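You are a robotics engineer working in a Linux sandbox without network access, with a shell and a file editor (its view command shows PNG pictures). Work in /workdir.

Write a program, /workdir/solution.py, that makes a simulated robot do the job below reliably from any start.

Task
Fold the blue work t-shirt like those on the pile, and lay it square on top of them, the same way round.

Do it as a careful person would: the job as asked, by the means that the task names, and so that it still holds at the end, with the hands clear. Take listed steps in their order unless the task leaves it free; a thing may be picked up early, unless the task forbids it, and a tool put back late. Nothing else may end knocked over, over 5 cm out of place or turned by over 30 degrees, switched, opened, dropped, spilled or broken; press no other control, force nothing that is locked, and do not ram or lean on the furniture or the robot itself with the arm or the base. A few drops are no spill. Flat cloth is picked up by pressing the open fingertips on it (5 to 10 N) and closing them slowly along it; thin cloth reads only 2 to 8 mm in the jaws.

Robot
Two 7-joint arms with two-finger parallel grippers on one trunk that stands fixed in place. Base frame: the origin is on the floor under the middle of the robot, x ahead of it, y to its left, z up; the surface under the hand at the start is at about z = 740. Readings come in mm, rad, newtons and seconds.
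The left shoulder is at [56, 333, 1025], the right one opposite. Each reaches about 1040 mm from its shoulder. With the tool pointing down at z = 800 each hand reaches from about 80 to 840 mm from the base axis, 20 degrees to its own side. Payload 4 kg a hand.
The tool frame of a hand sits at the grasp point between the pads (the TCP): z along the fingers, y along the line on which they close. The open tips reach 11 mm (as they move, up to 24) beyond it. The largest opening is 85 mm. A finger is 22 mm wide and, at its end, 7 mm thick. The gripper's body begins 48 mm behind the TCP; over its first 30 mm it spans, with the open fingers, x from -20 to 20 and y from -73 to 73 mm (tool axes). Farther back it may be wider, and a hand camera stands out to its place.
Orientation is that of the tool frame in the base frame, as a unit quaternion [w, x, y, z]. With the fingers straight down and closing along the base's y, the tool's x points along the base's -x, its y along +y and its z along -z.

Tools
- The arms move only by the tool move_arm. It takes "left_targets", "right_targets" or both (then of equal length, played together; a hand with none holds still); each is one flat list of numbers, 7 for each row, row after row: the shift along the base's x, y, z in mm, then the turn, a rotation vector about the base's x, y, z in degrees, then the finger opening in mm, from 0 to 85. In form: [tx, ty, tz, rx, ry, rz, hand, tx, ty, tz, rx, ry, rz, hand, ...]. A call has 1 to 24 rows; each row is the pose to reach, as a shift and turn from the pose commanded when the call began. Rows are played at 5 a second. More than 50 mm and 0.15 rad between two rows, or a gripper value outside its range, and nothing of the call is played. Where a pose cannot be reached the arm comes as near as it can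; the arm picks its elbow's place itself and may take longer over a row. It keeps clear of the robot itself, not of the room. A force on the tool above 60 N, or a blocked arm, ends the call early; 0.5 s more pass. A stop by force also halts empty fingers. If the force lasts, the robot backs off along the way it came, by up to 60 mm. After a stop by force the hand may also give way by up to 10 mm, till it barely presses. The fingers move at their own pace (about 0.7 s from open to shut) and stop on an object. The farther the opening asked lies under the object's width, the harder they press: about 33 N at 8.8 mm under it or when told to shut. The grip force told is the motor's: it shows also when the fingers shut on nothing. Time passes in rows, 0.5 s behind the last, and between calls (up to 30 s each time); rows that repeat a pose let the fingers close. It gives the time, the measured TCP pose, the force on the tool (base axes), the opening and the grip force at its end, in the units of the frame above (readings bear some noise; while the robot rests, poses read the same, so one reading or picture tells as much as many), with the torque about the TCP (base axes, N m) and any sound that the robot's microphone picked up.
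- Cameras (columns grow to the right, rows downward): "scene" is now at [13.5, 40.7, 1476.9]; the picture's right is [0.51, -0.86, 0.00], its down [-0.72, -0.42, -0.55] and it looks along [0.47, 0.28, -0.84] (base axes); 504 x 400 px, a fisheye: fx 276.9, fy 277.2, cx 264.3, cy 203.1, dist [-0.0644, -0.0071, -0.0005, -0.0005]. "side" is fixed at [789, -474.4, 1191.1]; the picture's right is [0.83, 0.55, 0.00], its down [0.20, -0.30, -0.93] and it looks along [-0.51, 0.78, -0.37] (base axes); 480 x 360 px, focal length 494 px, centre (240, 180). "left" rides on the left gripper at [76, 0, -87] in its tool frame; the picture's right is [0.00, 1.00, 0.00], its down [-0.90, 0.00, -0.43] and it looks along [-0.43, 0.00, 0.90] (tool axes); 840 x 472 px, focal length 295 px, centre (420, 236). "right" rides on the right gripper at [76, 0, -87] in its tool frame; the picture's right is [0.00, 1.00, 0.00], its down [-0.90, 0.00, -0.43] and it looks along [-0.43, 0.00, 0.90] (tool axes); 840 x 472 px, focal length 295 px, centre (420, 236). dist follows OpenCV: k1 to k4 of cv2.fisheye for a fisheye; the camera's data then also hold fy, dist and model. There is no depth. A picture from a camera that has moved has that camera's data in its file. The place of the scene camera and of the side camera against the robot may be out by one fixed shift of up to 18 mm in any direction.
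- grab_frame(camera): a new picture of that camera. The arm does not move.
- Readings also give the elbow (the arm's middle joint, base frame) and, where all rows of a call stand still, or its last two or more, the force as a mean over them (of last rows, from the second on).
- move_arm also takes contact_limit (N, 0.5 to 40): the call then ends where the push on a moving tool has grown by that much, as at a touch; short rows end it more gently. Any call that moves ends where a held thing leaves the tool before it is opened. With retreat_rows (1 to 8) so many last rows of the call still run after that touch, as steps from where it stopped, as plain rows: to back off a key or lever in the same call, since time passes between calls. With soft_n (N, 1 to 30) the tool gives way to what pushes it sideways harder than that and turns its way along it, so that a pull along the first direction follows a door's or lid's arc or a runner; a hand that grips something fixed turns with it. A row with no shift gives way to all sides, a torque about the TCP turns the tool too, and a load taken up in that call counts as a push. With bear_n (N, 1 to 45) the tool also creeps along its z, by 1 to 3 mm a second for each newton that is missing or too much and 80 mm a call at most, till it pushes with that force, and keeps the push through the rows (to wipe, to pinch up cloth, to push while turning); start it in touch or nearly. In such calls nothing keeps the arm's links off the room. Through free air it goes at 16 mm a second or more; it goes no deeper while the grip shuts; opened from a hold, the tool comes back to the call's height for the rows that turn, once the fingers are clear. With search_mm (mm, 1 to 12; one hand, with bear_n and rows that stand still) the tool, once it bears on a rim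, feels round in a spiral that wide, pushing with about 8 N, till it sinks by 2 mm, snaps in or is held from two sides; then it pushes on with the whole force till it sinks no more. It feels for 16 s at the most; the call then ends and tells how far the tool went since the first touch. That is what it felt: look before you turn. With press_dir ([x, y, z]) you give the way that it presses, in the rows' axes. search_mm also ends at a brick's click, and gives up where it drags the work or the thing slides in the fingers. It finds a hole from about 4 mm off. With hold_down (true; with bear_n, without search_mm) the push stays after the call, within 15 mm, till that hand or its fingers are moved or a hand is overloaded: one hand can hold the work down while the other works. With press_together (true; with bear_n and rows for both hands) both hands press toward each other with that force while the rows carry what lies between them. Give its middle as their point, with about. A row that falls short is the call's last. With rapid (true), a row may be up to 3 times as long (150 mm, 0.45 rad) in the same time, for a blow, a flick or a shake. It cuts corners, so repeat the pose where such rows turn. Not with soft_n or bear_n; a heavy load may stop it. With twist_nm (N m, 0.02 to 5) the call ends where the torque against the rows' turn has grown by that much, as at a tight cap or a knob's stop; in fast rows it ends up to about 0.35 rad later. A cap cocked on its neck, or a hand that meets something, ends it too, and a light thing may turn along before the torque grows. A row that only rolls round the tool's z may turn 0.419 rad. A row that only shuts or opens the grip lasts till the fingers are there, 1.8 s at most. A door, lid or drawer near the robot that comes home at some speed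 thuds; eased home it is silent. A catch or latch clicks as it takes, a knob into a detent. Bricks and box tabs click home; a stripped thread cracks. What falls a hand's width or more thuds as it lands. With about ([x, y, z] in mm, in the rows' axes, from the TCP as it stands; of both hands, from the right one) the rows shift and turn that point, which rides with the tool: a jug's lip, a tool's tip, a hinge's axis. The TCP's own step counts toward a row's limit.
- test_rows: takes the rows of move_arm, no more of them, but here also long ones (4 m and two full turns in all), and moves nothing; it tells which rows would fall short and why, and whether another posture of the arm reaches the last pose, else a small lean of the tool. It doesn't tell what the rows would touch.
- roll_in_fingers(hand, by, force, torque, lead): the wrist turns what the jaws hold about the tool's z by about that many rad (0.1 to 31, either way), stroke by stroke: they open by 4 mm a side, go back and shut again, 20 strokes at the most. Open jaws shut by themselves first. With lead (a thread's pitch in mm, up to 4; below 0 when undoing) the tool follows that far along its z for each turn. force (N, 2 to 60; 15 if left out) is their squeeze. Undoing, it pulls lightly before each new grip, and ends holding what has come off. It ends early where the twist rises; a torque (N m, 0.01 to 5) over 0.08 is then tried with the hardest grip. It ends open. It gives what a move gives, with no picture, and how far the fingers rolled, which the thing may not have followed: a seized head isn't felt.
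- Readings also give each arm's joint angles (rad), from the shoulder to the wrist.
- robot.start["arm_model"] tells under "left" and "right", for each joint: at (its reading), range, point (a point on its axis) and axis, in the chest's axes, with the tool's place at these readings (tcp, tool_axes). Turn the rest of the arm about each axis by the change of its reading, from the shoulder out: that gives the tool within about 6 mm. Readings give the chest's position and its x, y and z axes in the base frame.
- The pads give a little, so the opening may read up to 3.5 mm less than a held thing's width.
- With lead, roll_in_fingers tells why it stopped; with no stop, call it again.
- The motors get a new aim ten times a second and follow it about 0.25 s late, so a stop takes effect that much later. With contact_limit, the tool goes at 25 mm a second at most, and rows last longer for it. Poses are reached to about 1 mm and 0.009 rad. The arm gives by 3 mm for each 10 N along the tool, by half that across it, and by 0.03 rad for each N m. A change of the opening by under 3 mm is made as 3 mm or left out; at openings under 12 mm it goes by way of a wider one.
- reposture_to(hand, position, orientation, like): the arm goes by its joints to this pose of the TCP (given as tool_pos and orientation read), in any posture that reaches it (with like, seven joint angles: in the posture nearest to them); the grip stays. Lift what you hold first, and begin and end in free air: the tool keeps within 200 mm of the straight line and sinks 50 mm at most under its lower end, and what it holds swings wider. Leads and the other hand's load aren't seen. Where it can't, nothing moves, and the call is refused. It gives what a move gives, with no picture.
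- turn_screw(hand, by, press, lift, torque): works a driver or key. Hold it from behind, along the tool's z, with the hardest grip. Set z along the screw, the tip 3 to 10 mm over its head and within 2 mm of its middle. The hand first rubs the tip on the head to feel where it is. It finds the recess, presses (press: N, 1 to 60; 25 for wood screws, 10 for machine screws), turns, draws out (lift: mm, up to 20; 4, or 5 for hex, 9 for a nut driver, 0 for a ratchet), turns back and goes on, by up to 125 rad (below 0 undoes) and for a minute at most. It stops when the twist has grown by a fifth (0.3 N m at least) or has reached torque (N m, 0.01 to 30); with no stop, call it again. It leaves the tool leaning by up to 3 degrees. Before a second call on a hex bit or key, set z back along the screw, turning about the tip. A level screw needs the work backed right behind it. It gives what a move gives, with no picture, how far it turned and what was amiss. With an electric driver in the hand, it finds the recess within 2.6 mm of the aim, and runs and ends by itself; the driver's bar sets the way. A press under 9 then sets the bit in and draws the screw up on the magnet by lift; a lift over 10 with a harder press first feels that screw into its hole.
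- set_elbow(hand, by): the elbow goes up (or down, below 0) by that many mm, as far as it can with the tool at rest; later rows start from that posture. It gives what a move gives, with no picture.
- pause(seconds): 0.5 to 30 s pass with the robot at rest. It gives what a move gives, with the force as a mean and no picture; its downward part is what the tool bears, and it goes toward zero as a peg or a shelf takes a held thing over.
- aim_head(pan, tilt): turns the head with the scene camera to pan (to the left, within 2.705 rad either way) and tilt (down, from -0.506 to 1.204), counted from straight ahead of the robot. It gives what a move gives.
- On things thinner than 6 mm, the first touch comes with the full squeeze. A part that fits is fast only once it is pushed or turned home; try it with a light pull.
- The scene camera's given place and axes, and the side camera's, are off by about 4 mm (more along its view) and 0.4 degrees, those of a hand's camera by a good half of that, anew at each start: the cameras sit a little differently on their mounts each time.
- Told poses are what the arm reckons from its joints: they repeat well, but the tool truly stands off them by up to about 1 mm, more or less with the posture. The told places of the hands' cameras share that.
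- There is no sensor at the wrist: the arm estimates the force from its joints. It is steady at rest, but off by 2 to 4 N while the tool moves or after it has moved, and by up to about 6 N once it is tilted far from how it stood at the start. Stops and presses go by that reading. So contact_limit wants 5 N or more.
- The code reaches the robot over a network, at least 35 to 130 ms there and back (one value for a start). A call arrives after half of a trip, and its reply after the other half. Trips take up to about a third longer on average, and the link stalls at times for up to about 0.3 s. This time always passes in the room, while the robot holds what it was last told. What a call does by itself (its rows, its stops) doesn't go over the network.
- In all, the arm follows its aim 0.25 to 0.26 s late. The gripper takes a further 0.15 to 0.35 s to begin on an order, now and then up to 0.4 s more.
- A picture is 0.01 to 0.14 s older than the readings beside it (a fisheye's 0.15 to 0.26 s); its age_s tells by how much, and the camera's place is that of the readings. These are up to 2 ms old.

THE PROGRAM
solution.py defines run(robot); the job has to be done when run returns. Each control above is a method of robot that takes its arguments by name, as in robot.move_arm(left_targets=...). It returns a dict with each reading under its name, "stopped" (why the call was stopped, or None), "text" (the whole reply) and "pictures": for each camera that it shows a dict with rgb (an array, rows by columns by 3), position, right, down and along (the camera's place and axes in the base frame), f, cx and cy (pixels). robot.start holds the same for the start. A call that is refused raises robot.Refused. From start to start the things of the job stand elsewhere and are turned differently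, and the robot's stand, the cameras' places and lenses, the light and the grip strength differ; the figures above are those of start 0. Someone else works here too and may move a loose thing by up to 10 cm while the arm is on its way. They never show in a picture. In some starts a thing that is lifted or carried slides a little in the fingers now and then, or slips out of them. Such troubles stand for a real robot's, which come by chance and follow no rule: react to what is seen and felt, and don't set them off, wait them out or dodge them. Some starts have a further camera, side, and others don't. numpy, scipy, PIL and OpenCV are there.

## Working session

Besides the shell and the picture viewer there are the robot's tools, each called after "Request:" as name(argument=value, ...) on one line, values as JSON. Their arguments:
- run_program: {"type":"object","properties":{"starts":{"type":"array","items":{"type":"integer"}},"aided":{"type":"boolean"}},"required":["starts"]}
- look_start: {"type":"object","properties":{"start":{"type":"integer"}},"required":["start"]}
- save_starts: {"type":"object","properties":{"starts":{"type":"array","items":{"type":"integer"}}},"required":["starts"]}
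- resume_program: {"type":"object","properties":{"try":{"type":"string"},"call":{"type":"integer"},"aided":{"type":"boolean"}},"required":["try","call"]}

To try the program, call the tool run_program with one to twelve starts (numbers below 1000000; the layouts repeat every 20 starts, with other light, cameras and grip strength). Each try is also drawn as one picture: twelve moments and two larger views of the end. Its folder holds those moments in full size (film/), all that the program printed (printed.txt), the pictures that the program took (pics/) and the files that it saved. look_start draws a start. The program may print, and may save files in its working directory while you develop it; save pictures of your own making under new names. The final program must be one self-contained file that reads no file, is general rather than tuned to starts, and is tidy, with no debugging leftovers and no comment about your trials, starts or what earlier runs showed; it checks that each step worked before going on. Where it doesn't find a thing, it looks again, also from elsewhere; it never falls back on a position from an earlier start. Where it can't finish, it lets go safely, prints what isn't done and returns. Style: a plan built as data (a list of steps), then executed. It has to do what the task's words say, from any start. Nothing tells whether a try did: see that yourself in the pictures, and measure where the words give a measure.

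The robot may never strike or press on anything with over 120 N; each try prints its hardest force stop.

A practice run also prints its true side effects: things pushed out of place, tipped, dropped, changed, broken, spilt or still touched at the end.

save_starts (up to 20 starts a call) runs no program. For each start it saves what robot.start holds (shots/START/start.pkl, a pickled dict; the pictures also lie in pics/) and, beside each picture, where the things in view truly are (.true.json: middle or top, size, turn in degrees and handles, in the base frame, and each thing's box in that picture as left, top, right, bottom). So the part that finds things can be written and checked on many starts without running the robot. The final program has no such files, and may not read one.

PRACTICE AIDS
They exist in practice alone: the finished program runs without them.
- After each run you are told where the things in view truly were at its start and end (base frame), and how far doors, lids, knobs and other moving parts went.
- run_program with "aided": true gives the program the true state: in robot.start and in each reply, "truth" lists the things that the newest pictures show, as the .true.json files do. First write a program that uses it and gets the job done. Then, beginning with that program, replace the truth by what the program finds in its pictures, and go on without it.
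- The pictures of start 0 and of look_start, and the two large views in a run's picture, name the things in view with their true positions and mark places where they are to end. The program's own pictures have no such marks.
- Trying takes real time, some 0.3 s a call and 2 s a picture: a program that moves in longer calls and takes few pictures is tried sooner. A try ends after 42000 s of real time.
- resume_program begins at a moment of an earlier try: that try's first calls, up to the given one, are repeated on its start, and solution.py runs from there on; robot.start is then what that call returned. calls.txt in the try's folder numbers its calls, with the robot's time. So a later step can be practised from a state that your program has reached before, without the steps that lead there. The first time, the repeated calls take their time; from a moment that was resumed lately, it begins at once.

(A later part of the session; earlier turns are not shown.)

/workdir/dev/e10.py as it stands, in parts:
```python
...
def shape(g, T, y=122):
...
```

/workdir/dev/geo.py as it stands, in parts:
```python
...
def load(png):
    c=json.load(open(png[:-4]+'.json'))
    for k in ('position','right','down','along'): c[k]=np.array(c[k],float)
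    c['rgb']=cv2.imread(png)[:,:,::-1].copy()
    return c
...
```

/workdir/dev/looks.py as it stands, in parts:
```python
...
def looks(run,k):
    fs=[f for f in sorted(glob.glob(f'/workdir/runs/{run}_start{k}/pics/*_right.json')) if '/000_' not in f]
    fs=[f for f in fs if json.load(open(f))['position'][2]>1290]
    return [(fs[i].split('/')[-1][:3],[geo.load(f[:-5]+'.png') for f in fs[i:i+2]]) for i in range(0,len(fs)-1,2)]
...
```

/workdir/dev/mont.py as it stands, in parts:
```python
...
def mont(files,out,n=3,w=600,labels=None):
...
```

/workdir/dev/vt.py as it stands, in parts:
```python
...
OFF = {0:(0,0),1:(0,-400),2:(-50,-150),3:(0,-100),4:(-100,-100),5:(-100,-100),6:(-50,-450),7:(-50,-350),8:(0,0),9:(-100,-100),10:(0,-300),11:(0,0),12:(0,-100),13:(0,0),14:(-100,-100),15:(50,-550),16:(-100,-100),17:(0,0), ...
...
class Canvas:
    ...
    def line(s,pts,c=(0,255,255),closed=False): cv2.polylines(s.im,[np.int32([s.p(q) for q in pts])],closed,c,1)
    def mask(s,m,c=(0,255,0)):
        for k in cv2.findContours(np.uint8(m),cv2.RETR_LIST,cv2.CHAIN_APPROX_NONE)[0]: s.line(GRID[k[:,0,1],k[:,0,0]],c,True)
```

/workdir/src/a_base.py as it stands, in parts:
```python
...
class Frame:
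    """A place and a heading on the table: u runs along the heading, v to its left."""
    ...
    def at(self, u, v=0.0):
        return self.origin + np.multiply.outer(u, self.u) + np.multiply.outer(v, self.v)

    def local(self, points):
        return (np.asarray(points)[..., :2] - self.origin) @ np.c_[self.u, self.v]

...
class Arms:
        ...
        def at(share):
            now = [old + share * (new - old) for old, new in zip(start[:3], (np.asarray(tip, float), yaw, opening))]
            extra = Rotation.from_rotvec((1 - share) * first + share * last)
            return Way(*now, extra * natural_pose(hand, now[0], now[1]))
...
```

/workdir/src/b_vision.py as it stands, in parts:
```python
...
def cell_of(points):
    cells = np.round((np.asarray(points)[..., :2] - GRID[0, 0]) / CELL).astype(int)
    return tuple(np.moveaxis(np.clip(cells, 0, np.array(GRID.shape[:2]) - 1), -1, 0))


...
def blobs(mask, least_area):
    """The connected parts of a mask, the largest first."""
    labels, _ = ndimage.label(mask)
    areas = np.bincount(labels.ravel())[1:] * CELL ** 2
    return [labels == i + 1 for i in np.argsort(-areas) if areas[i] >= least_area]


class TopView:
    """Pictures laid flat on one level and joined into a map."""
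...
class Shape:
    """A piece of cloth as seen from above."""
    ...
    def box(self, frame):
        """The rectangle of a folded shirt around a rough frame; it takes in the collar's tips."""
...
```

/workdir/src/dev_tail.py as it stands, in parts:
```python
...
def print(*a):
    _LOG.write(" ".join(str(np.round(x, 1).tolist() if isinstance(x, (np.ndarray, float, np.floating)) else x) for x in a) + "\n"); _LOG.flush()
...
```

View /workdir/v/m.png

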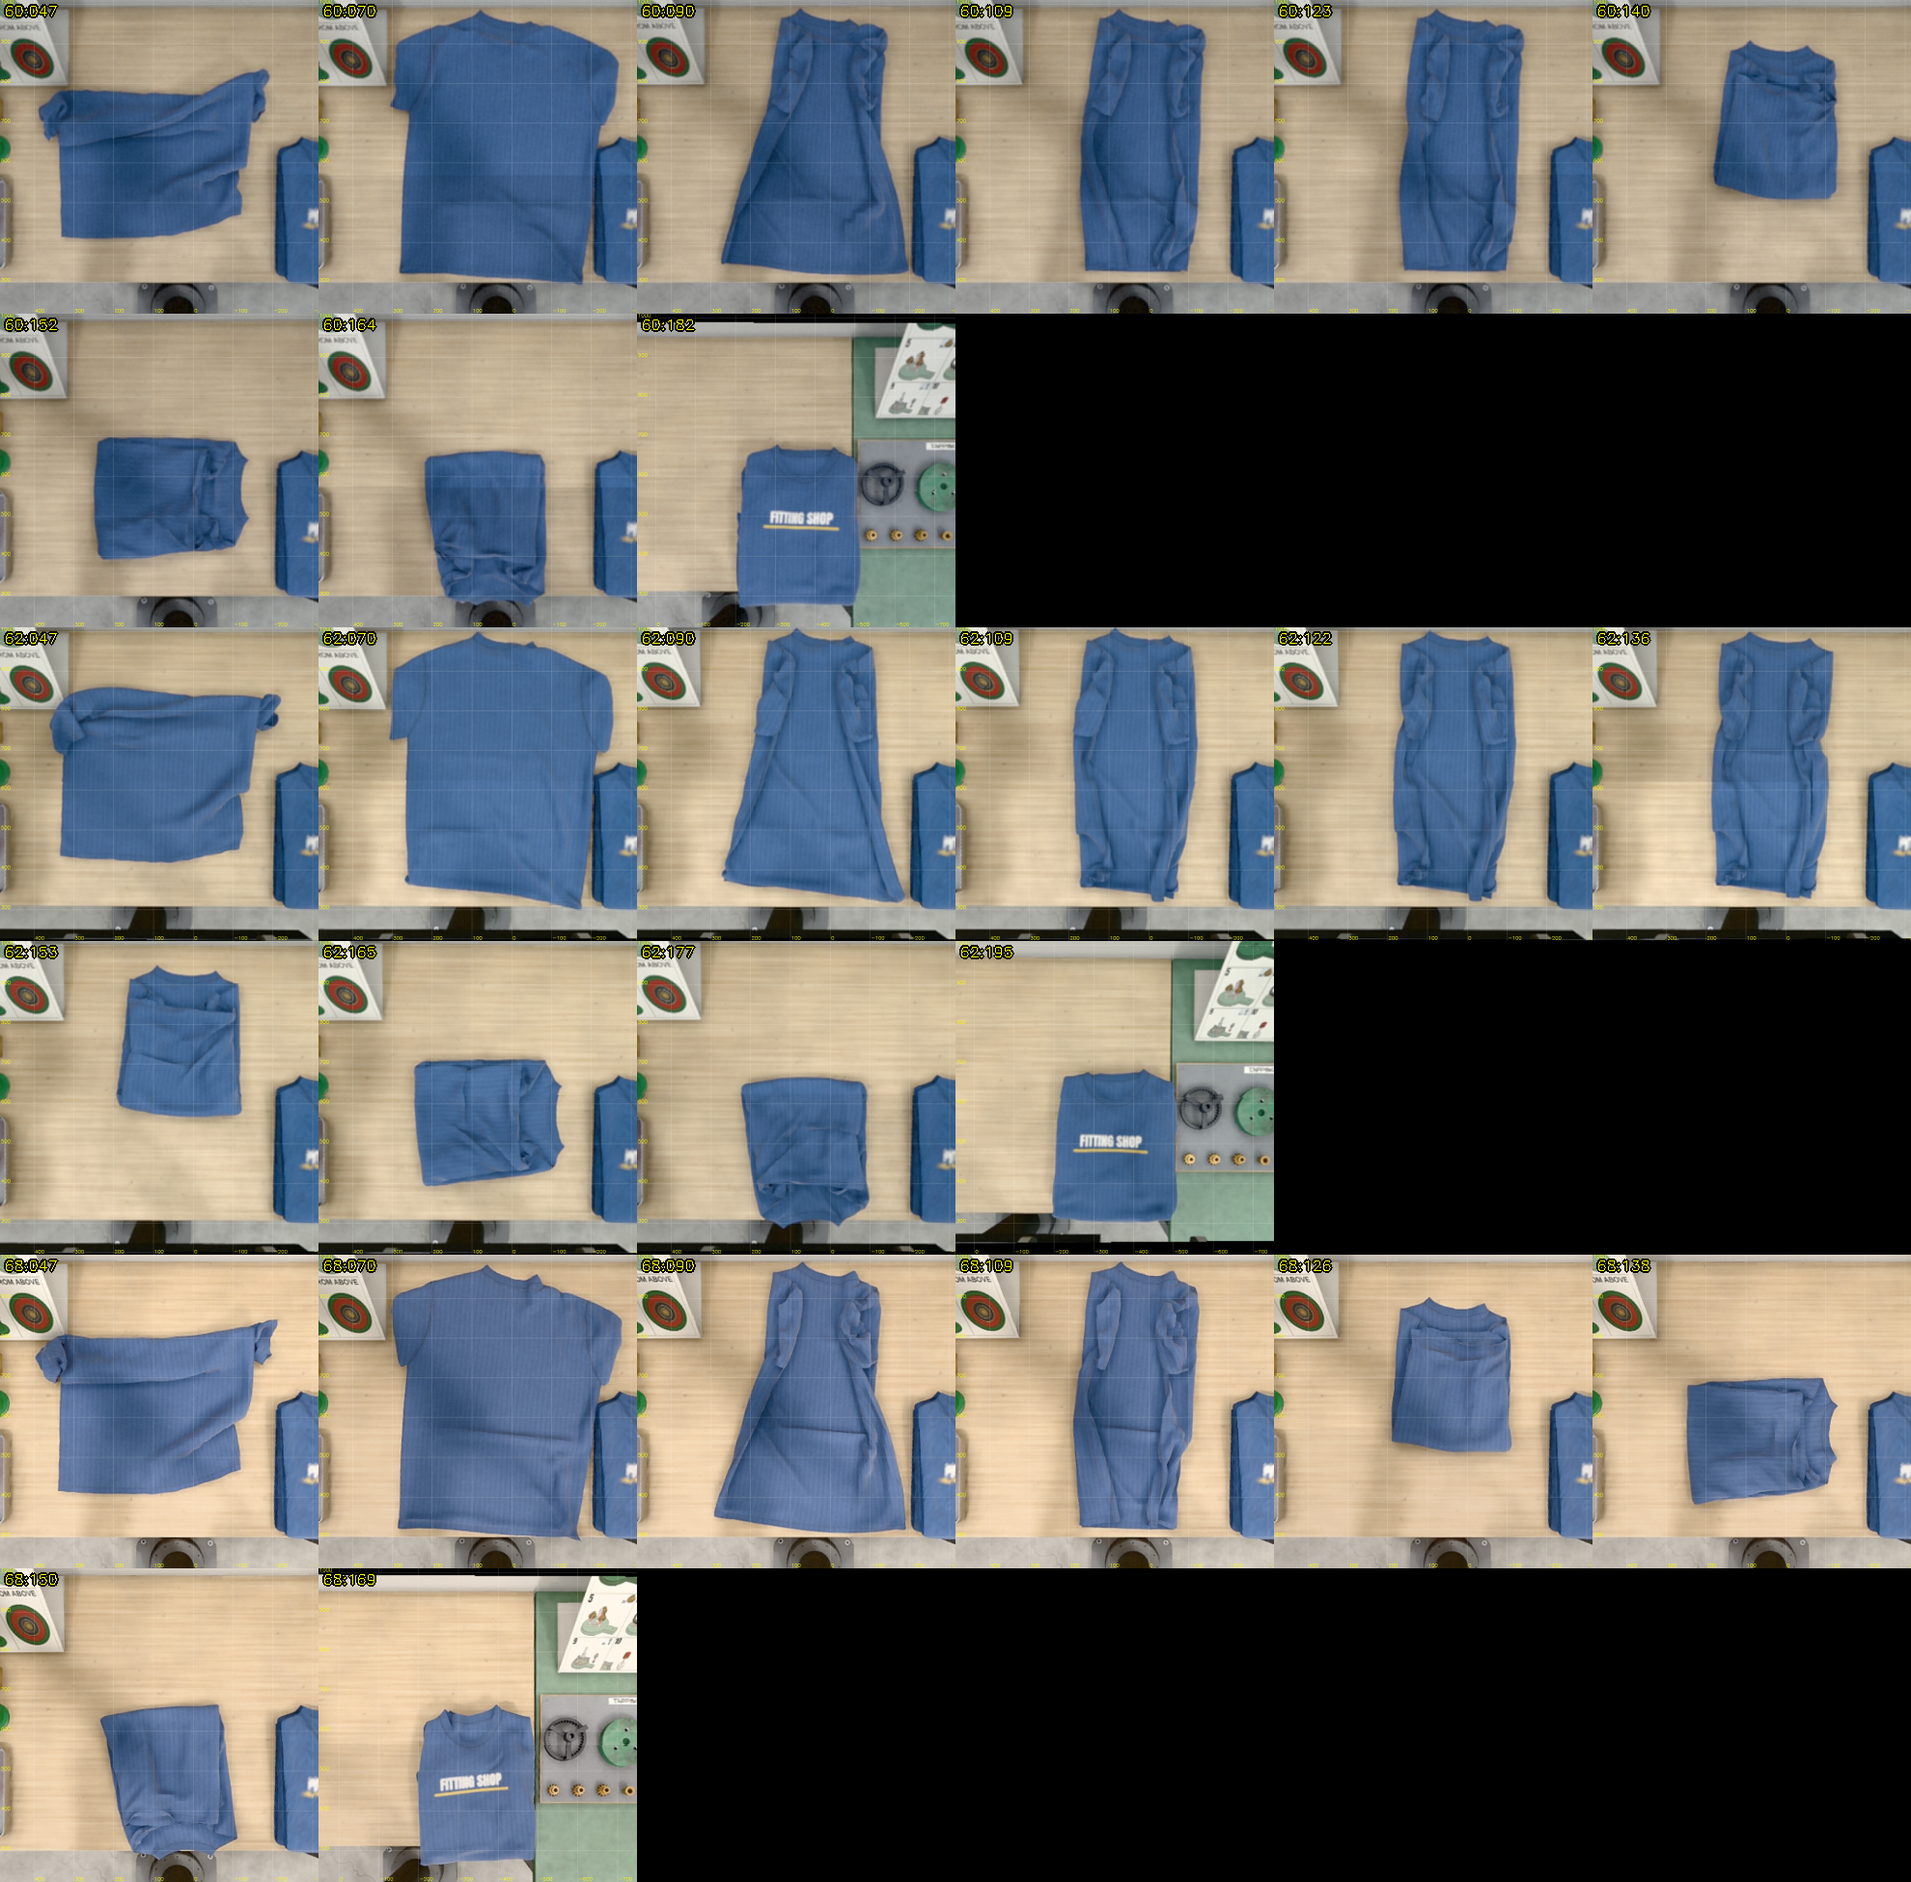

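```bash
cd /workdir && PAD=1 python3 dev/looks.py 023 6 325 63:4 64:4 65:4; for k in 64 65; do echo == $k; grep -E "truth|pack|step:|trouble" runs/023_start$k/log.txt | cut -c1-200 | tail -22; done
```

```text
== 64
step: open the shirt by its sleeves
     truth {'centre': [569, 5, 756], 'top_z': 824, 'own_corners': [[359, -212, 742], [301, 230, 755], [593, 248, 755], [662, -268, 741]], 'neck': [678, 58, 742]} 0.5 pic 38
step: lay it out face down
     truth {'centre': [563, -88, 746], 'top_z': 772, 'own_corners': [[193, -280, 754], [234, 180, 754], [762, 133, 741], [714, -309, 741]], 'neck': [828, -109, 742]} 0.9 pic 56
step: fold in the sleeves
     truth {'centre': [552, -144, 749], 'top_z': 795, 'own_corners': [[194, -278, 755], [240, 121, 745], [689, -145, 756], [713, -308, 741]], 'neck': [829, -113, 742]} 0.6 pic 73
step: stretch it out
     truth {'centre': [580, -149, 749], 'top_z': 795, 'own_corners': [[222, -282, 753], [260, 111, 745], [718, -146, 756], [746, -315, 741]], 'neck': [854, -112, 742]} 0.6 pic 83
step: fold in the corners of the hem
     truth {'centre': [579, -149, 750], 'top_z': 796, 'own_corners': [[240, -182, 763], [243, 3, 753], [716, -145, 756], [745, -315, 741]], 'neck': [854, -113, 742]} 0.6 pic 99
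step: straighten the sides
     truth {'centre': [581, -150, 751], 'top_z': 795, 'own_corners': [[245, -190, 758], [247, 3, 750], [721, -147, 757], [739, -303, 741]], 'neck': [847, -116, 750]} 0.5 pic 116
     truth {'centre': [581, -152, 752], 'top_z': 795, 'own_corners': [[249, -185, 757], [254, 8, 746], [720, -146, 757], [739, -303, 741]], 'neck': [847, -116, 750]} 0.5 pic 128
step: fold it in half
     truth {'centre': [656, -167, 754], 'top_z': 799, 'own_corners': [[685, -317, 760], [758, -137, 795], [718, -144, 755], [741, -305, 742]], 'neck': [844, -116, 742]} 0.3 pic 142
step: turn it round on the table
     truth {'centre': [458, -34, 753], 'top_z': 796, 'own_corners': [[327, -119, 755], [542, -113, 791], [512, -82, 755], [356, -161, 741]], 'neck': [579, -190, 742]} 0.3 pic 153
     truth {'centre': [367, -56, 752], 'top_z': 795, 'own_corners': [[275, 64, 754], [283, -131, 780], [320, -104, 753], [232, 14, 741]], 'neck': [219, -186, 742]} 0.3 pic 164
step: bring the pile within reach
step: lay the shirt on the pile
pack [350.0, -40.3] -174.3 378.0 316.0
trouble: an arm did not get through (74 mm short)
== 65
     truth {'centre': [483, 57, 777], 'top_z': 848, 'own_corners': [[392, 1, 742], [472, 88, 742], [374, 154, 741], [444, -7, 741]], 'neck': [572, 175, 742]} 0.1 pic 17
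     truth {'centre': [483, 57, 777], 'top_z': 848, 'own_corners': [[392, 1, 742], [472, 88, 742], [374, 154, 741], [444, -7, 741]], 'neck': [572, 175, 742]} 0.1 pic 24
step: open the shirt by its sleeves
     truth {'centre': [577, 1, 754], 'top_z': 809, 'own_corners': [[366, -212, 742], [319, 241, 752], [565, 242, 752], [671, -271, 749]], 'neck': [631, 55, 745]} 0.5 pic 38
step: lay it out face down
     truth {'centre': [564, -92, 746], 'top_z': 782, 'own_corners': [[199, -288, 745], [232, 177, 745], [725, 143, 741], [694, -334, 748]], 'neck': [859, -117, 745]} 0.9 pic 56
step: fold in the sleeves
     truth {'centre': [571, -89, 749], 'top_z': 793, 'own_corners': [[209, -288, 754], [275, 165, 759], [699, -25, 749], [718, -187, 751]], 'neck': [867, -108, 745]} 0.6 pic 72
step: stretch it out
step: fold in the corners of the hem
     truth {'centre': [569, -89, 751], 'top_z': 793, 'own_corners': [[216, -150, 757], [270, 54, 760], [697, -23, 749], [716, -189, 751]], 'neck': [867, -108, 744]} 0.5 pic 88
step: straighten the sides
     truth {'centre': [568, -87, 751], 'top_z': 793, 'own_corners': [[222, -148, 756], [270, 54, 759], [697, -23, 749], [708, -190, 751]], 'neck': [856, -118, 745]} 0.5 pic 100
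step: fold it in half
     truth {'centre': [706, -102, 757], 'top_z': 834, 'own_corners': [[800, -214, 765], [834, -28, 806], [769, -24, 749], [725, -191, 751]], 'neck': [886, -124, 742]} 0.3 pic 114
step: turn it round on the table
     truth {'centre': [465, -45, 755], 'top_z': 808, 'own_corners': [[374, -171, 763], [603, -145, 789], [572, -73, 749], [378, -94, 751]], 'neck': [485, -234, 742]} 0.3 pic 125
     truth {'centre': [390, -56, 754], 'top_z': 791, 'own_corners': [[266, 20, 765], [279, -175, 769], [361, -158, 749], [340, 23, 751]], 'neck': [212, -99, 742]} 0.3 pic 136
step: bring the pile within reach
step: lay the shirt on the pile
pack [369.8, -60.1] -175.0 366.0 293.0
trouble: an arm did not get through (74 mm short)
```

View /workdir/v/m.png

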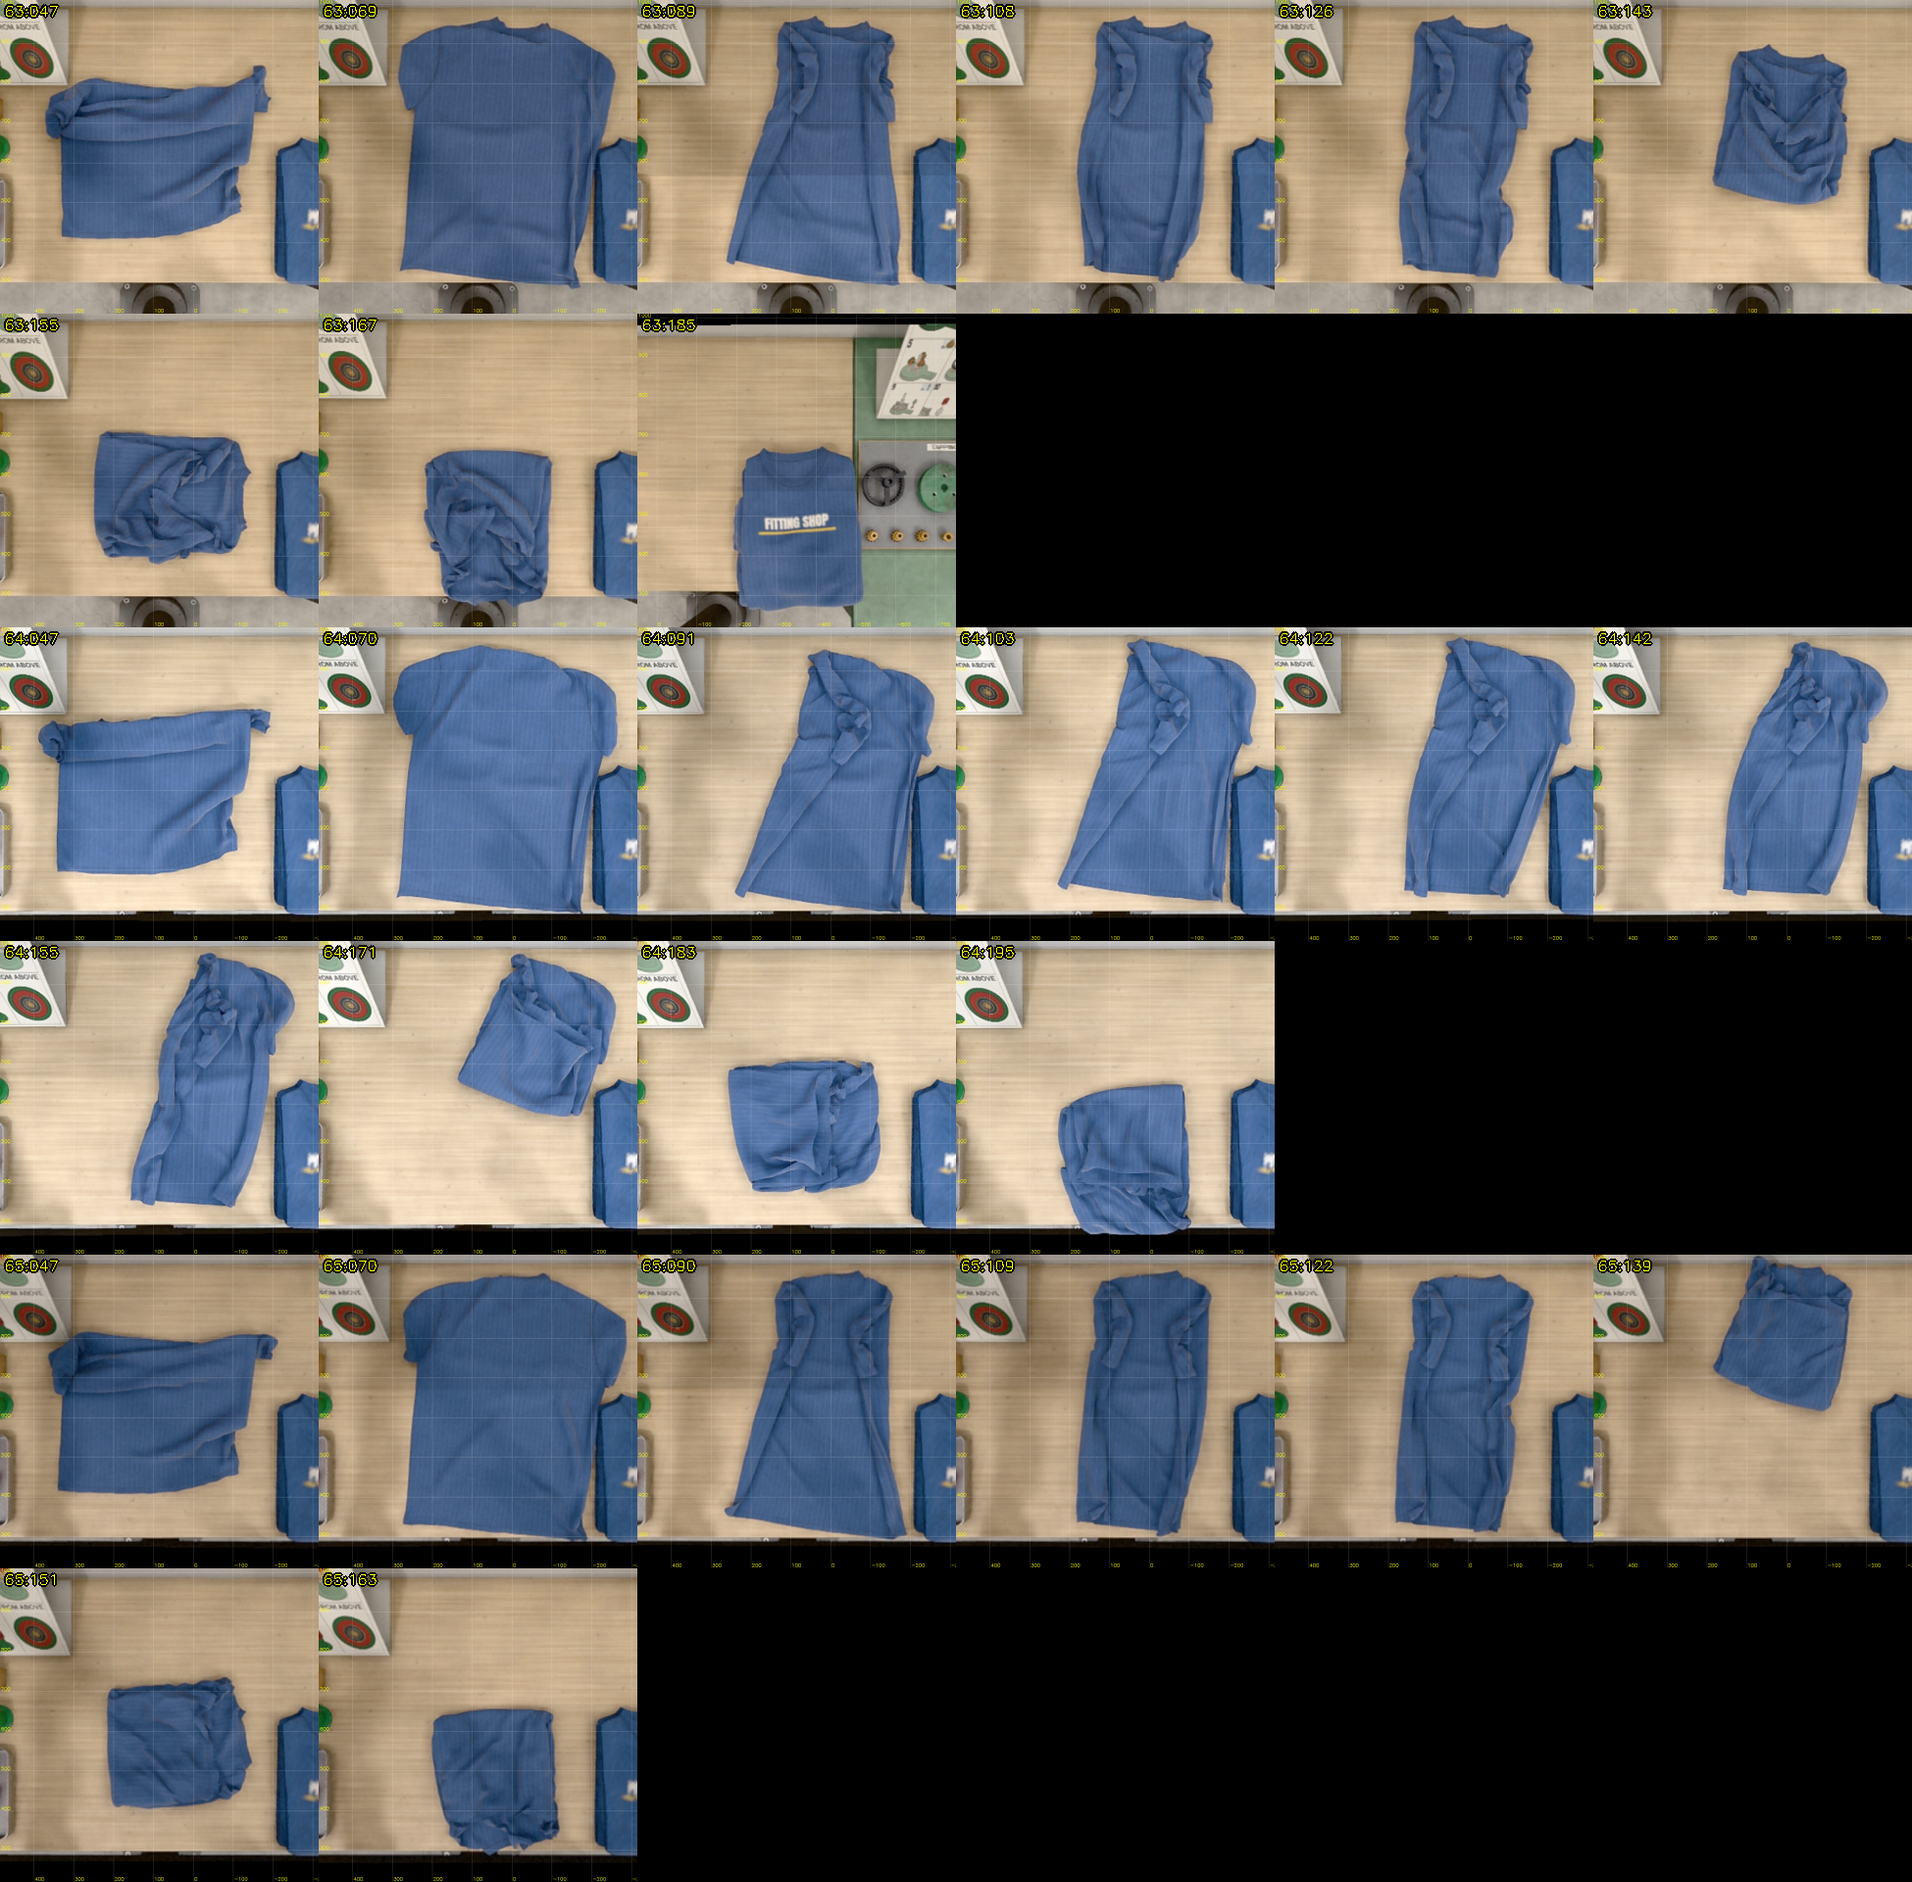

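```bash
cd /workdir && python3 - <<'X'
import re
for k in (60,):
    pr=pt=0
    for l in open(f'runs/023_start{k}/log.txt'):
        m=re.match(r'(\d+) \[(.*?)\] real (\d+) t ([\d.]+) (.*)',l)
        if m:
            r,t=int(m[3]),float(m[4])
            rest=re.sub(r'F \[[^]]*\] |lean ','',m[5])[:110]
            print(m[1],m[2],f'dR {r-pr} dt {t-pt:.1f}',rest if r-pr>30 else ''); pr,pt=r,t
        elif l.startswith('step'): print(l.strip())
X
```

```text
step: find the pile, the shirt and the free table
1 survey.unwind dR 7 dt 5.9 
2 survey.unwind dR 9 dt 10.6 
3 survey.take_pictures dR 2 dt 1.5 
5 survey.take_pictures dR 3 dt 1.7 
7 survey.feel_height dR 6 dt 4.5 
8 feel_height.touch_down dR 5 dt 3.5 
9 survey.feel_height dR 3 dt 1.2 
10 see_pile.take_pictures dR 5 dt 2.7 
12 see_pile.take_pictures dR 3 dt 1.4 
14 see_shirt.take_pictures dR 5 dt 4.2 
16 see_shirt.take_pictures dR 4 dt 2.2 
18 survey.feel_height dR 6 dt 4.7 
19 feel_height.touch_down dR 3 dt 2.1 
20 survey.feel_height dR 1 dt 1.3 
21 see_shirt.take_pictures dR 3 dt 3.6 
23 see_shirt.take_pictures dR 3 dt 1.4 
step: open the shirt by its sleeves
25 pinch.set_down dR 7 dt 4.6 
28 pinch.set_down dR 82 dt 2.4  | l [518, 163, 752] 0 w 39.9 g 0.1 | r [461, -36, 748] 0 w 39.9 g 0.1
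29 pinch.set_down dR 81 dt 1.3  | l [518, 164, 743] 0 w 40.5 g 0.3 | r [462, -35, 743] 0 w 40.5 g 0.1
30 open_by_sleeves.pinch dR 301 dt 3.8  | l [519, 163, 744] 0 w 3.9 g 20.4 | r [462, -33, 744] 1 w 3.6 g 20.7
31 run.open_by_sleeves dR 317 dt 4.7  | l [315, 475, 1331] 26 w 3.9 g 20.1 | r [315, -98, 1290] 18 w 3.6 g 20.2
32 run.open_by_sleeves dR 267 dt 4.2  | l [686, 343, 770] 1 w 3.9 g 20.2 | r [751, -133, 822] 6 w 3.6 g 20.2
33 open_by_sleeves.release dR 128 dt 2.2  | l [686, 344, 769] 0 w 39.9 g 0.0 | r [750, -133, 820] 5 w 40.8 g 0.0
34 open_by_sleeves.release dR 89 dt 1.8  | l [686, 344, 890] 0 w 39.9 g 0.1 | r [751, -133, 940] 11 w 40.8 g 0.1
35 see_shirt.take_pictures dR 65 dt 5.6  | l [388, 607, 1096] 0 w 39.9 g 0.0 | r [377, 67, 1198] 10 w 85.2 g 0.1
37 see_shirt.take_pictures dR 4 dt 2.1 
step: lay it out face down
39 pinch.set_down dR 5 dt 4.1 
42 pinch.set_down dR 70 dt 2.5  | l [432, 308, 749] 0 w 37.2 g 0.0 | r [485, -102, 747] 1 w 37.5 g 0.0
43 pinch.set_down dR 65 dt 1.2  | l [432, 309, 744] 0 w 37.2 g 0.2 | r [486, -102, 743] 1 w 38.1 g 0.7
44 lay_face_down.pinch dR 494 dt 8.1  | l [432, 308, 745] 0 w 2.4 g 17.7 | r [486, -100, 745] 0 w 6.3 g 2.3
45 lay_face_down.carry dR 290 dt 5.6  | l [967, 209, 1427] 93 w 2.1 g 16.8 | r [935, -201, 1426] 86 w 3.9 g 27.1
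47 lay_face_down.carry dR 53 dt 1.6  | l [967, 210, 1427] 93 w 2.1 g 17.4 | r [935, -201, 1426] 86 w 3.9 g 27.2
49 lay_face_down.carry dR 282 dt 5.7  | l [392, 256, 807] 0 w 2.1 g 16.7 | r [359, -156, 807] 0 w 3.6 g 26.9
50 lay_face_down.carry dR 41 dt 1.0  | l [342, 259, 757] 0 w 2.1 g 16.9 | r [310, -152, 757] 0 w 3.6 g 26.8
51 lay_face_down.release dR 50 dt 1.5  | l [342, 259, 757] 0 w 33.9 g 0.0 | r [310, -152, 757] 0 w 33.6 g 0.0
52 lay_face_down.release dR 16 dt 2.1 
53 see_shirt.take_pictures dR 3 dt 3.6 
55 see_shirt.take_pictures dR 3 dt 1.6 
step: fold in the sleeves
57 pinch.set_down dR 7 dt 5.4 
60 pinch.set_down dR 47 dt 2.5  | l [841, 249, 752] 14 w 37.2 g 0.1 | r [775, -238, 749] 2 w 38.1 g 0.0
61 pinch.set_down dR 59 dt 1.5  | l [841, 249, 748] 14 w 37.2 g 0.1 | r [776, -237, 744] 3 w 38.4 g 0.7
62 fold_in.pinch dR 487 dt 9.2  | l [843, 248, 748] 14 w 6.0 g 7.4 | r [776, -235, 745] 3 w 8.7 g 7.7
63 fold_in.fold_over dR 137 dt 3.0  | l [820, 59, 758] 20 w 4.5 g 27.2
64 fold_over.release dR 72 dt 1.4  | l [820, 59, 758] 20 w 34.5 g 0.0
65 fold_over.release dR 120 dt 2.2  | l [836, 209, 879] 19 w 34.5 g 0.1
66 fold_in.fold_over dR 146 dt 2.4  | r [792, -71, 759] 14 w 8.4 g 6.8
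67 fold_over.release dR 69 dt 1.3  | r [792, -71, 759] 14 w 34.5 g 0.1
68 fold_over.release dR 65 dt 2.0  | r [776, -220, 879] 9 w 34.5 g 0.1
69 see_shirt.take_pictures dR 4 dt 4.8 
71 see_shirt.take_pictures dR 3 dt 1.4 
step: stretch it out
step: fold in the corners of the hem
73 pinch.set_down dR 7 dt 4.6 
76 pinch.set_down dR 22 dt 1.7 
77 pinch.set_down dR 61 dt 1.4  | l [368, 248, 743] 0 w 37.5 g 0.8 | r [343, -172, 743] 1 w 38.4 g 0.0
78 fold_in.pinch dR 383 dt 8.0  | l [368, 247, 744] 0 w 8.7 g 3.1 | r [344, -171, 744] 0 w 2.7 g 23.3
79 fold_in.fold_over dR 135 dt 2.3  | l [356, 103, 763] 0 w 3.9 g 23.0
80 fold_over.release dR 108 dt 2.3  | l [356, 103, 763] 0 w 33.9 g 0.0
81 fold_over.release dR 103 dt 2.2  | l [368, 253, 883] 0 w 33.9 g 0.0
82 fold_in.fold_over dR 149 dt 3.0  | r [356, -28, 763] 1 w 2.7 g 23.1
83 fold_over.release dR 67 dt 1.5  | r [356, -28, 762] 1 w 33.6 g 0.1
84 fold_over.release dR 60 dt 2.0  | r [342, -178, 882] 0 w 33.9 g 0.1
85 see_shirt.take_pictures dR 4 dt 3.0 
87 see_shirt.take_pictures dR 3 dt 1.5 
step: straighten the sides
89 pinch.set_down dR 6 dt 4.6 
91 pinch.set_down dR 61 dt 2.2  | l [661, 148, 751] 0 w 36.9 g 0.1
92 pinch.set_down dR 58 dt 1.3  | l [661, 147, 745] 0 w 36.9 g 0.4
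93 straighten_sides.pinch dR 435 dt 8.8  | l [662, 146, 746] 0 w 8.7 g 4.8
94 straighten_sides.fold_over dR 112 dt 1.9  | l [658, 106, 760] 0 w 4.5 g 23.8
95 fold_over.release dR 65 dt 1.3  | l [658, 106, 760] 0 w 34.5 g 0.0
96 fold_over.release dR 120 dt 3.0  | l [667, 224, 878] 0 w 34.5 g 0.1
97 see_shirt.take_pictures dR 5 dt 4.4 
99 see_shirt.take_pictures dR 4 dt 2.1 
step: fold it in half
101 pinch.set_down dR 7 dt 4.4 
104 pinch.set_down dR 68 dt 2.5  | l [346, 137, 746] 0 w 37.2 g 0.1 | r [344, -76, 749] 0 w 38.4 g 0.3
105 pinch.set_down dR 77 dt 1.3  | l [347, 137, 744] 1 w 37.5 g 0.7 | r [344, -76, 745] 0 w 38.7 g 1.3
106 fold_in_half.pinch dR 588 dt 8.9  | l [347, 137, 746] 0 w 3.6 g 26.3 | r [345, -75, 746] 1 w 7.5 g 3.0
107 run.fold_in_half dR 99 dt 1.5  | l [245, 144, 756] 5 w 3.6 g 26.5 | r [245, -69, 756] 0 w 3.6 g 22.9
108 fold_in_half.fold_over dR 337 dt 5.1  | l [765, 107, 767] 7 w 3.6 g 26.9 | r [737, -104, 768] 3 w 3.6 g 23.4
109 fold_over.release dR 128 dt 1.7  | l [765, 106, 768] 8 w 33.6 g 0.0 | r [737, -104, 768] 3 w 33.6 g 0.2
110 fold_over.release dR 127 dt 2.4  | l [809, 103, 886] 19 w 33.6 g 0.0 | r [781, -107, 887] 14 w 33.6 g 0.0
111 see_shirt.take_pictures dR 5 dt 5.1 
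113 see_shirt.take_pictures dR 4 dt 1.3 
step: turn it round on the table
115 slide.set_down dR 7 dt 5.7 
118 slide.set_down dR 66 dt 1.9  | l [594, 116, 755] 0 w 39.6 g 0.6 | r [793, -79, 759] 14 w 39.6 g 0.1
119 slide.set_down dR 113 dt 1.4  | l [594, 116, 752] 0 w 39.9 g 0.1 | r [794, -79, 753] 14 w 39.9 g 0.1
120 turn_round.slide dR 409 dt 4.2  | l [637, 171, 750] 0 w 39.6 g 0.1 | r [457, -41, 748] 0 w 39.9 g 1.5
121 turn_round.slide dR 82 dt 1.2  | l [636, 169, 838] 0 w 39.6 g 0.2 | r [455, -40, 835] 0 w 39.6 g 0.1
122 see_shirt.take_pictures dR 14 dt 3.6 
124 see_shirt.take_pictures dR 3 dt 1.6 
126 slide.set_down dR 6 dt 4.7 
129 slide.set_down dR 99 dt 2.6  | l [457, 166, 755] 0 w 39.6 g 0.0 | r [643, -36, 755] 0 w 39.6 g 0.0
130 slide.set_down dR 98 dt 1.2  | l [457, 165, 752] 0 w 39.6 g 0.3 | r [643, -35, 753] 0 w 39.9 g 1.0
131 turn_round.slide dR 426 dt 4.3  | l [583, 146, 749] 0 w 39.9 g 0.6 | r [374, -36, 752] 0 w 39.9 g 1.2
132 turn_round.slide dR 74 dt 1.0  | l [582, 146, 836] 1 w 39.6 g 0.1 | r [371, -36, 840] 0 w 39.6 g 0.1
133 see_shirt.take_pictures dR 15 dt 4.3 
135 see_shirt.take_pictures dR 3 dt 1.3 
step: bring the pile within reach
step: lay the shirt on the pile
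138 take_fold.set_down dR 8 dt 6.5 
141 take_fold.set_down dR 71 dt 2.4  | l [634, 170, 757] 10 w 45.6 g 0.1 | r [637, -29, 758] 10 w 45.9 g 0.2
142 take_fold.set_down dR 81 dt 1.3  | l [634, 170, 750] 11 w 45.6 g 0.0 | r [637, -29, 748] 10 w 46.5 g 0.1
143 lay_on_pile.take_fold dR 322 dt 3.6  | l [635, 168, 751] 10 w 8.1 g 24.0 | r [637, -28, 752] 10 w 8.1 g 23.8
144 lay_on_pile.carry dR 443 dt 5.6  | l [678, -242, 1188] 50 w 6.9 g 20.7 | r [684, -449, 1187] 22 w 7.5 g 21.5
145 lay_on_pile.carry dR 148 dt 2.2  | l [689, -242, 1178] 50 w 6.9 g 21.4 | r [694, -449, 1176] 22 w 7.5 g 21.8
147 lay_on_pile.carry dR 317 dt 4.3  | l [295, -252, 793] 0 w 6.9 g 21.8 | r [300, -459, 791] 1 w 8.1 g 23.1
148 lay_on_pile.release dR 205 dt 2.9  | l [294, -252, 795] 0 w 40.5 g 0.1 | r [301, -459, 794] 0 w 40.5 g 0.0
149 lay_on_pile.release dR 138 dt 2.3  | l [294, -251, 907] 0 w 40.8 g 0.1 | r [299, -458, 906] 0 w 40.5 g 0.1
150 see_pile.take_pictures dR 6 dt 5.6 
152 see_pile.take_pictures dR 2 dt 1.4 
step: put the pile back in its place
```

```bash
cd /workdir && python3 - <<'X'
import cv2
for k in (60,62):
    im=cv2.imread(f'runs/023_start{k}/film.png'); print(im.shape)
ims=[]
for k in (60,62,68):
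    im=cv2.imread(f'runs/023_start{k}/film.png'); h=im.shape[0]
    ims.append(im[int(h*0.62):])
import numpy as np
w=min(i.shape[1] for i in ims)
cv2.imwrite('v/m.png',np.vstack([i[:,:w] for i in ims]))
X
```

```text
(1000, 1280, 3)
(1000, 1280, 3)
```

View /workdir/v/m.png

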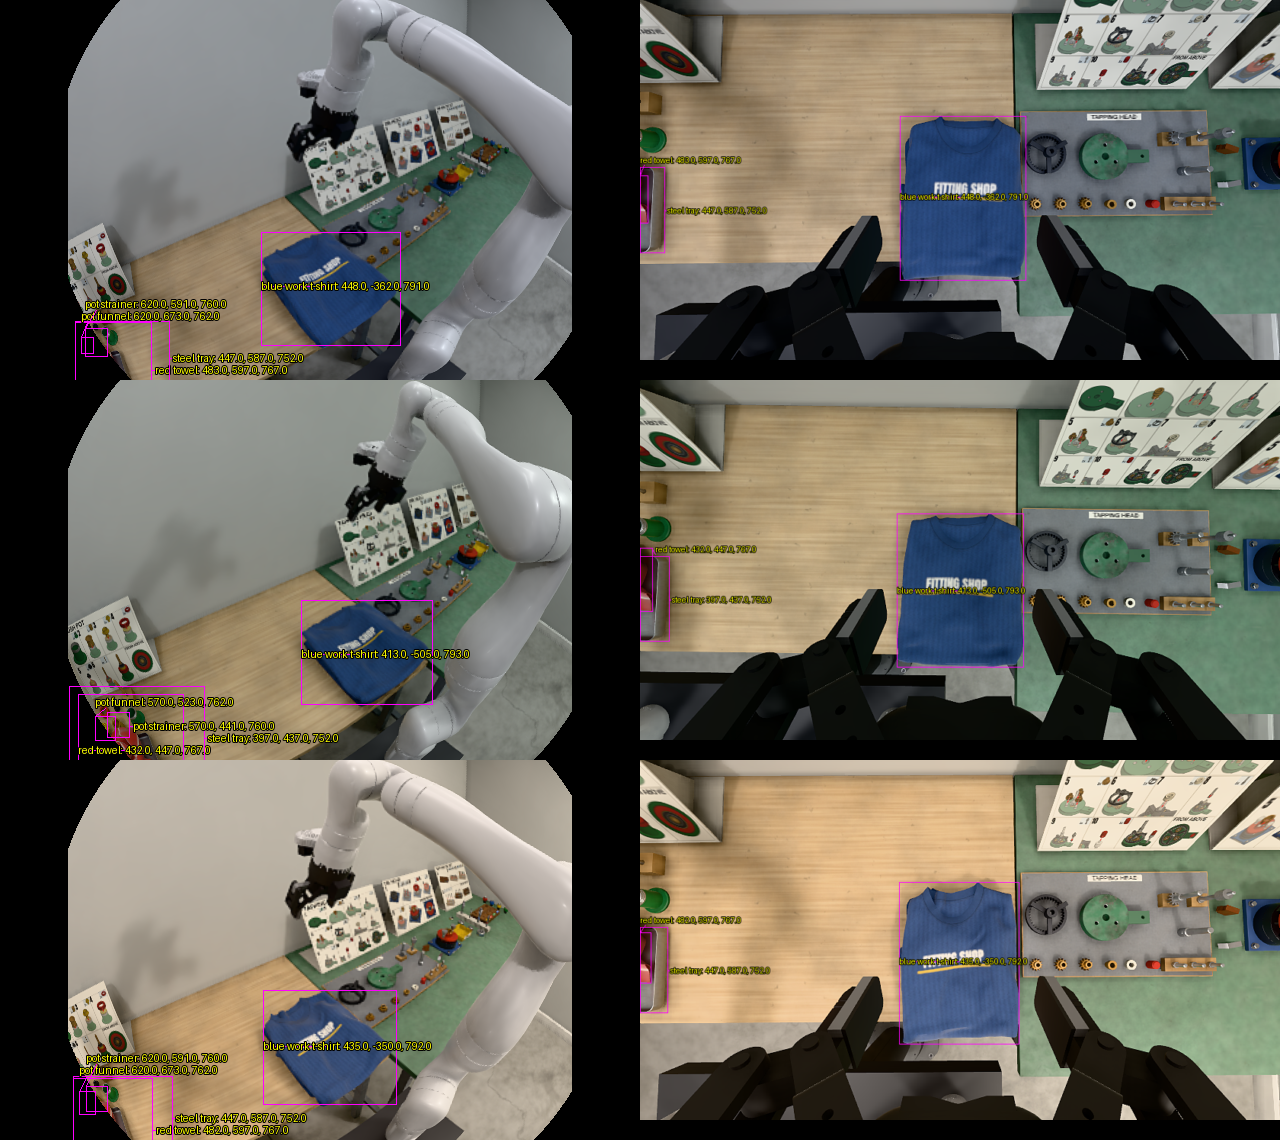

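```bash
cd /workdir && cat > dev/ends.py <<'X'
# usage: ends.py RUN width start...  : the end on the pile (T frame) with the outline of the pile as first seen (green) and its true box (yellow)
exec(open('/workdir/dev/looks.py').read().split("if __name__")[0])
run,w=sys.argv[1],int(sys.argv[2]); ims=[];lab=[]
def pile_mask(P,z,c):
    v=TopView(P,z); m=[m for m in blobs(v.cloth,30000) if m[cell_of(c)]]
    return v,(m[0] if m else None)
for a in sys.argv[3:]:
    r,k=(a.split('_') if '_' in a else (run,a)); k=int(k); dx,dy=OFF[k%20]; L=looks(r,k); T=Frame((481+dx,-352+dy),1)
    v0,m0=pile_mask(L[1][1],769,T.origin); name,P=L[-1]; v,m=pile_mask(P,790,T.origin)
    c=Canvas(v.rgb,220+dx,740+dx,-572+dy,-132+dy,0.66,0.7); c.mask(m0)
    c.line(T.at(np.array([-186,-186,186,186]),np.array([-143,143,143,-143])),(0,255,255),True)
    ims.append(c.im); lab.append(f'{a}:{name}')
    for tag,mm in (('pile',m0),('end',m)):
        if mm is None: continue
        s=Shape(mm); b=s.box(T); u,vv=T.local(s.points).T; U,V=b.frame.local(s.points).T
        print(a,tag,f'box {b.length:.0f}x{b.width:.0f} at',np.round(T.local(b.frame.origin)),f'turn {b.frame.angle-1:.1f} | extent u {u.min():.0f} {u.max():.0f} v {vv.min():.0f} {vv.max():.0f} | own {np.ptp(U):.0f}x{np.ptp(V):.0f} fill {len(u)*4/np.ptp(U)/np.ptp(V):.2f}')
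mont(ims,'/workdir/v/m.png',min(len(ims),3),w,lab)
X
python3 dev/ends.py 023 500 60 62 68 63; python3 - <<'X'
import json,glob
t=json.load(open(glob.glob('/workdir/shots/60/pics/*right.true.json')[0]))
for x in (t if isinstance(t,list) else t.get('things',t)):
    if 'shirt' in str(x): print(x)
X
```

```text
60 pile box 360x276 at [-2.  1.] turn 0.4 | extent u -184 178 v -137 141 | own 361x279 fill 0.94
60 end box 400x307 at [-4. -6.] turn -1.3 | extent u -229 200 v -163 153 | own 430x314 fill 0.87
62 pile box 361x275 at [9. 2.] turn -0.6 | extent u -173 188 v -137 140 | own 359x278 fill 0.94
62 end box 386x302 at [13. -4.] turn -2.9 | extent u -181 204 v -159 163 | own 387x317 fill 0.91
68 pile box 359x276 at [-2.  3.] turn 0.2 | extent u -182 176 v -135 145 | own 358x281 fill 0.94
68 end box 392x295 at [-12.   6.] turn -0.8 | extent u -218 184 v -141 158 | own 405x300 fill 0.88
63 pile box 358x274 at [-1.  3.] turn -0.6 | extent u -181 176 v -135 143 | own 357x278 fill 0.94
63 end box 406x314 at [-10.  -1.] turn 1.7 | extent u -218 192 v -163 159 | own 409x321 fill 0.90
{'name': 'blue work t-shirt', 'centre': [571.0, 43.0, 777.0], 'corners': [[446.0, -49.0, 751.0], [647.0, -17.0, 798.0], [696.0, 134.0, 742.0], [522.0, 190.0, 741.0]], 'top_z': 848.0, 'own_corners': [[466.0, 22.0, 742.0], [571.0, 77.0, 742.0], [502.0, 172.0, 741.0], [513.0, -3.0, 741.0]], 'lies_open': 0.14, 'neck': [696.0, 123.0, 742.0], 'box': [475, 163, 647, 329]}
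{'name': 'folded blue t-shirt', 'centre': [481.0, -352.0, 769.0], 'size': [286.0, 372.0, 20.0], 'yaw': -89.0, 'tilt': 0, 'foot_top_z': [760.0, 779.0], 'box': [110, 35, 381, 299]}
{'name': 'folded blue t-shirt', 'centre': [498.0, -347.0, 749.0], 'size': [286.0, 372.0, 20.0], 'yaw': -91.0, 'tilt': 0, 'foot_top_z': [736.0, 762.0], 'box': [356, 52, 383, 282]}
```

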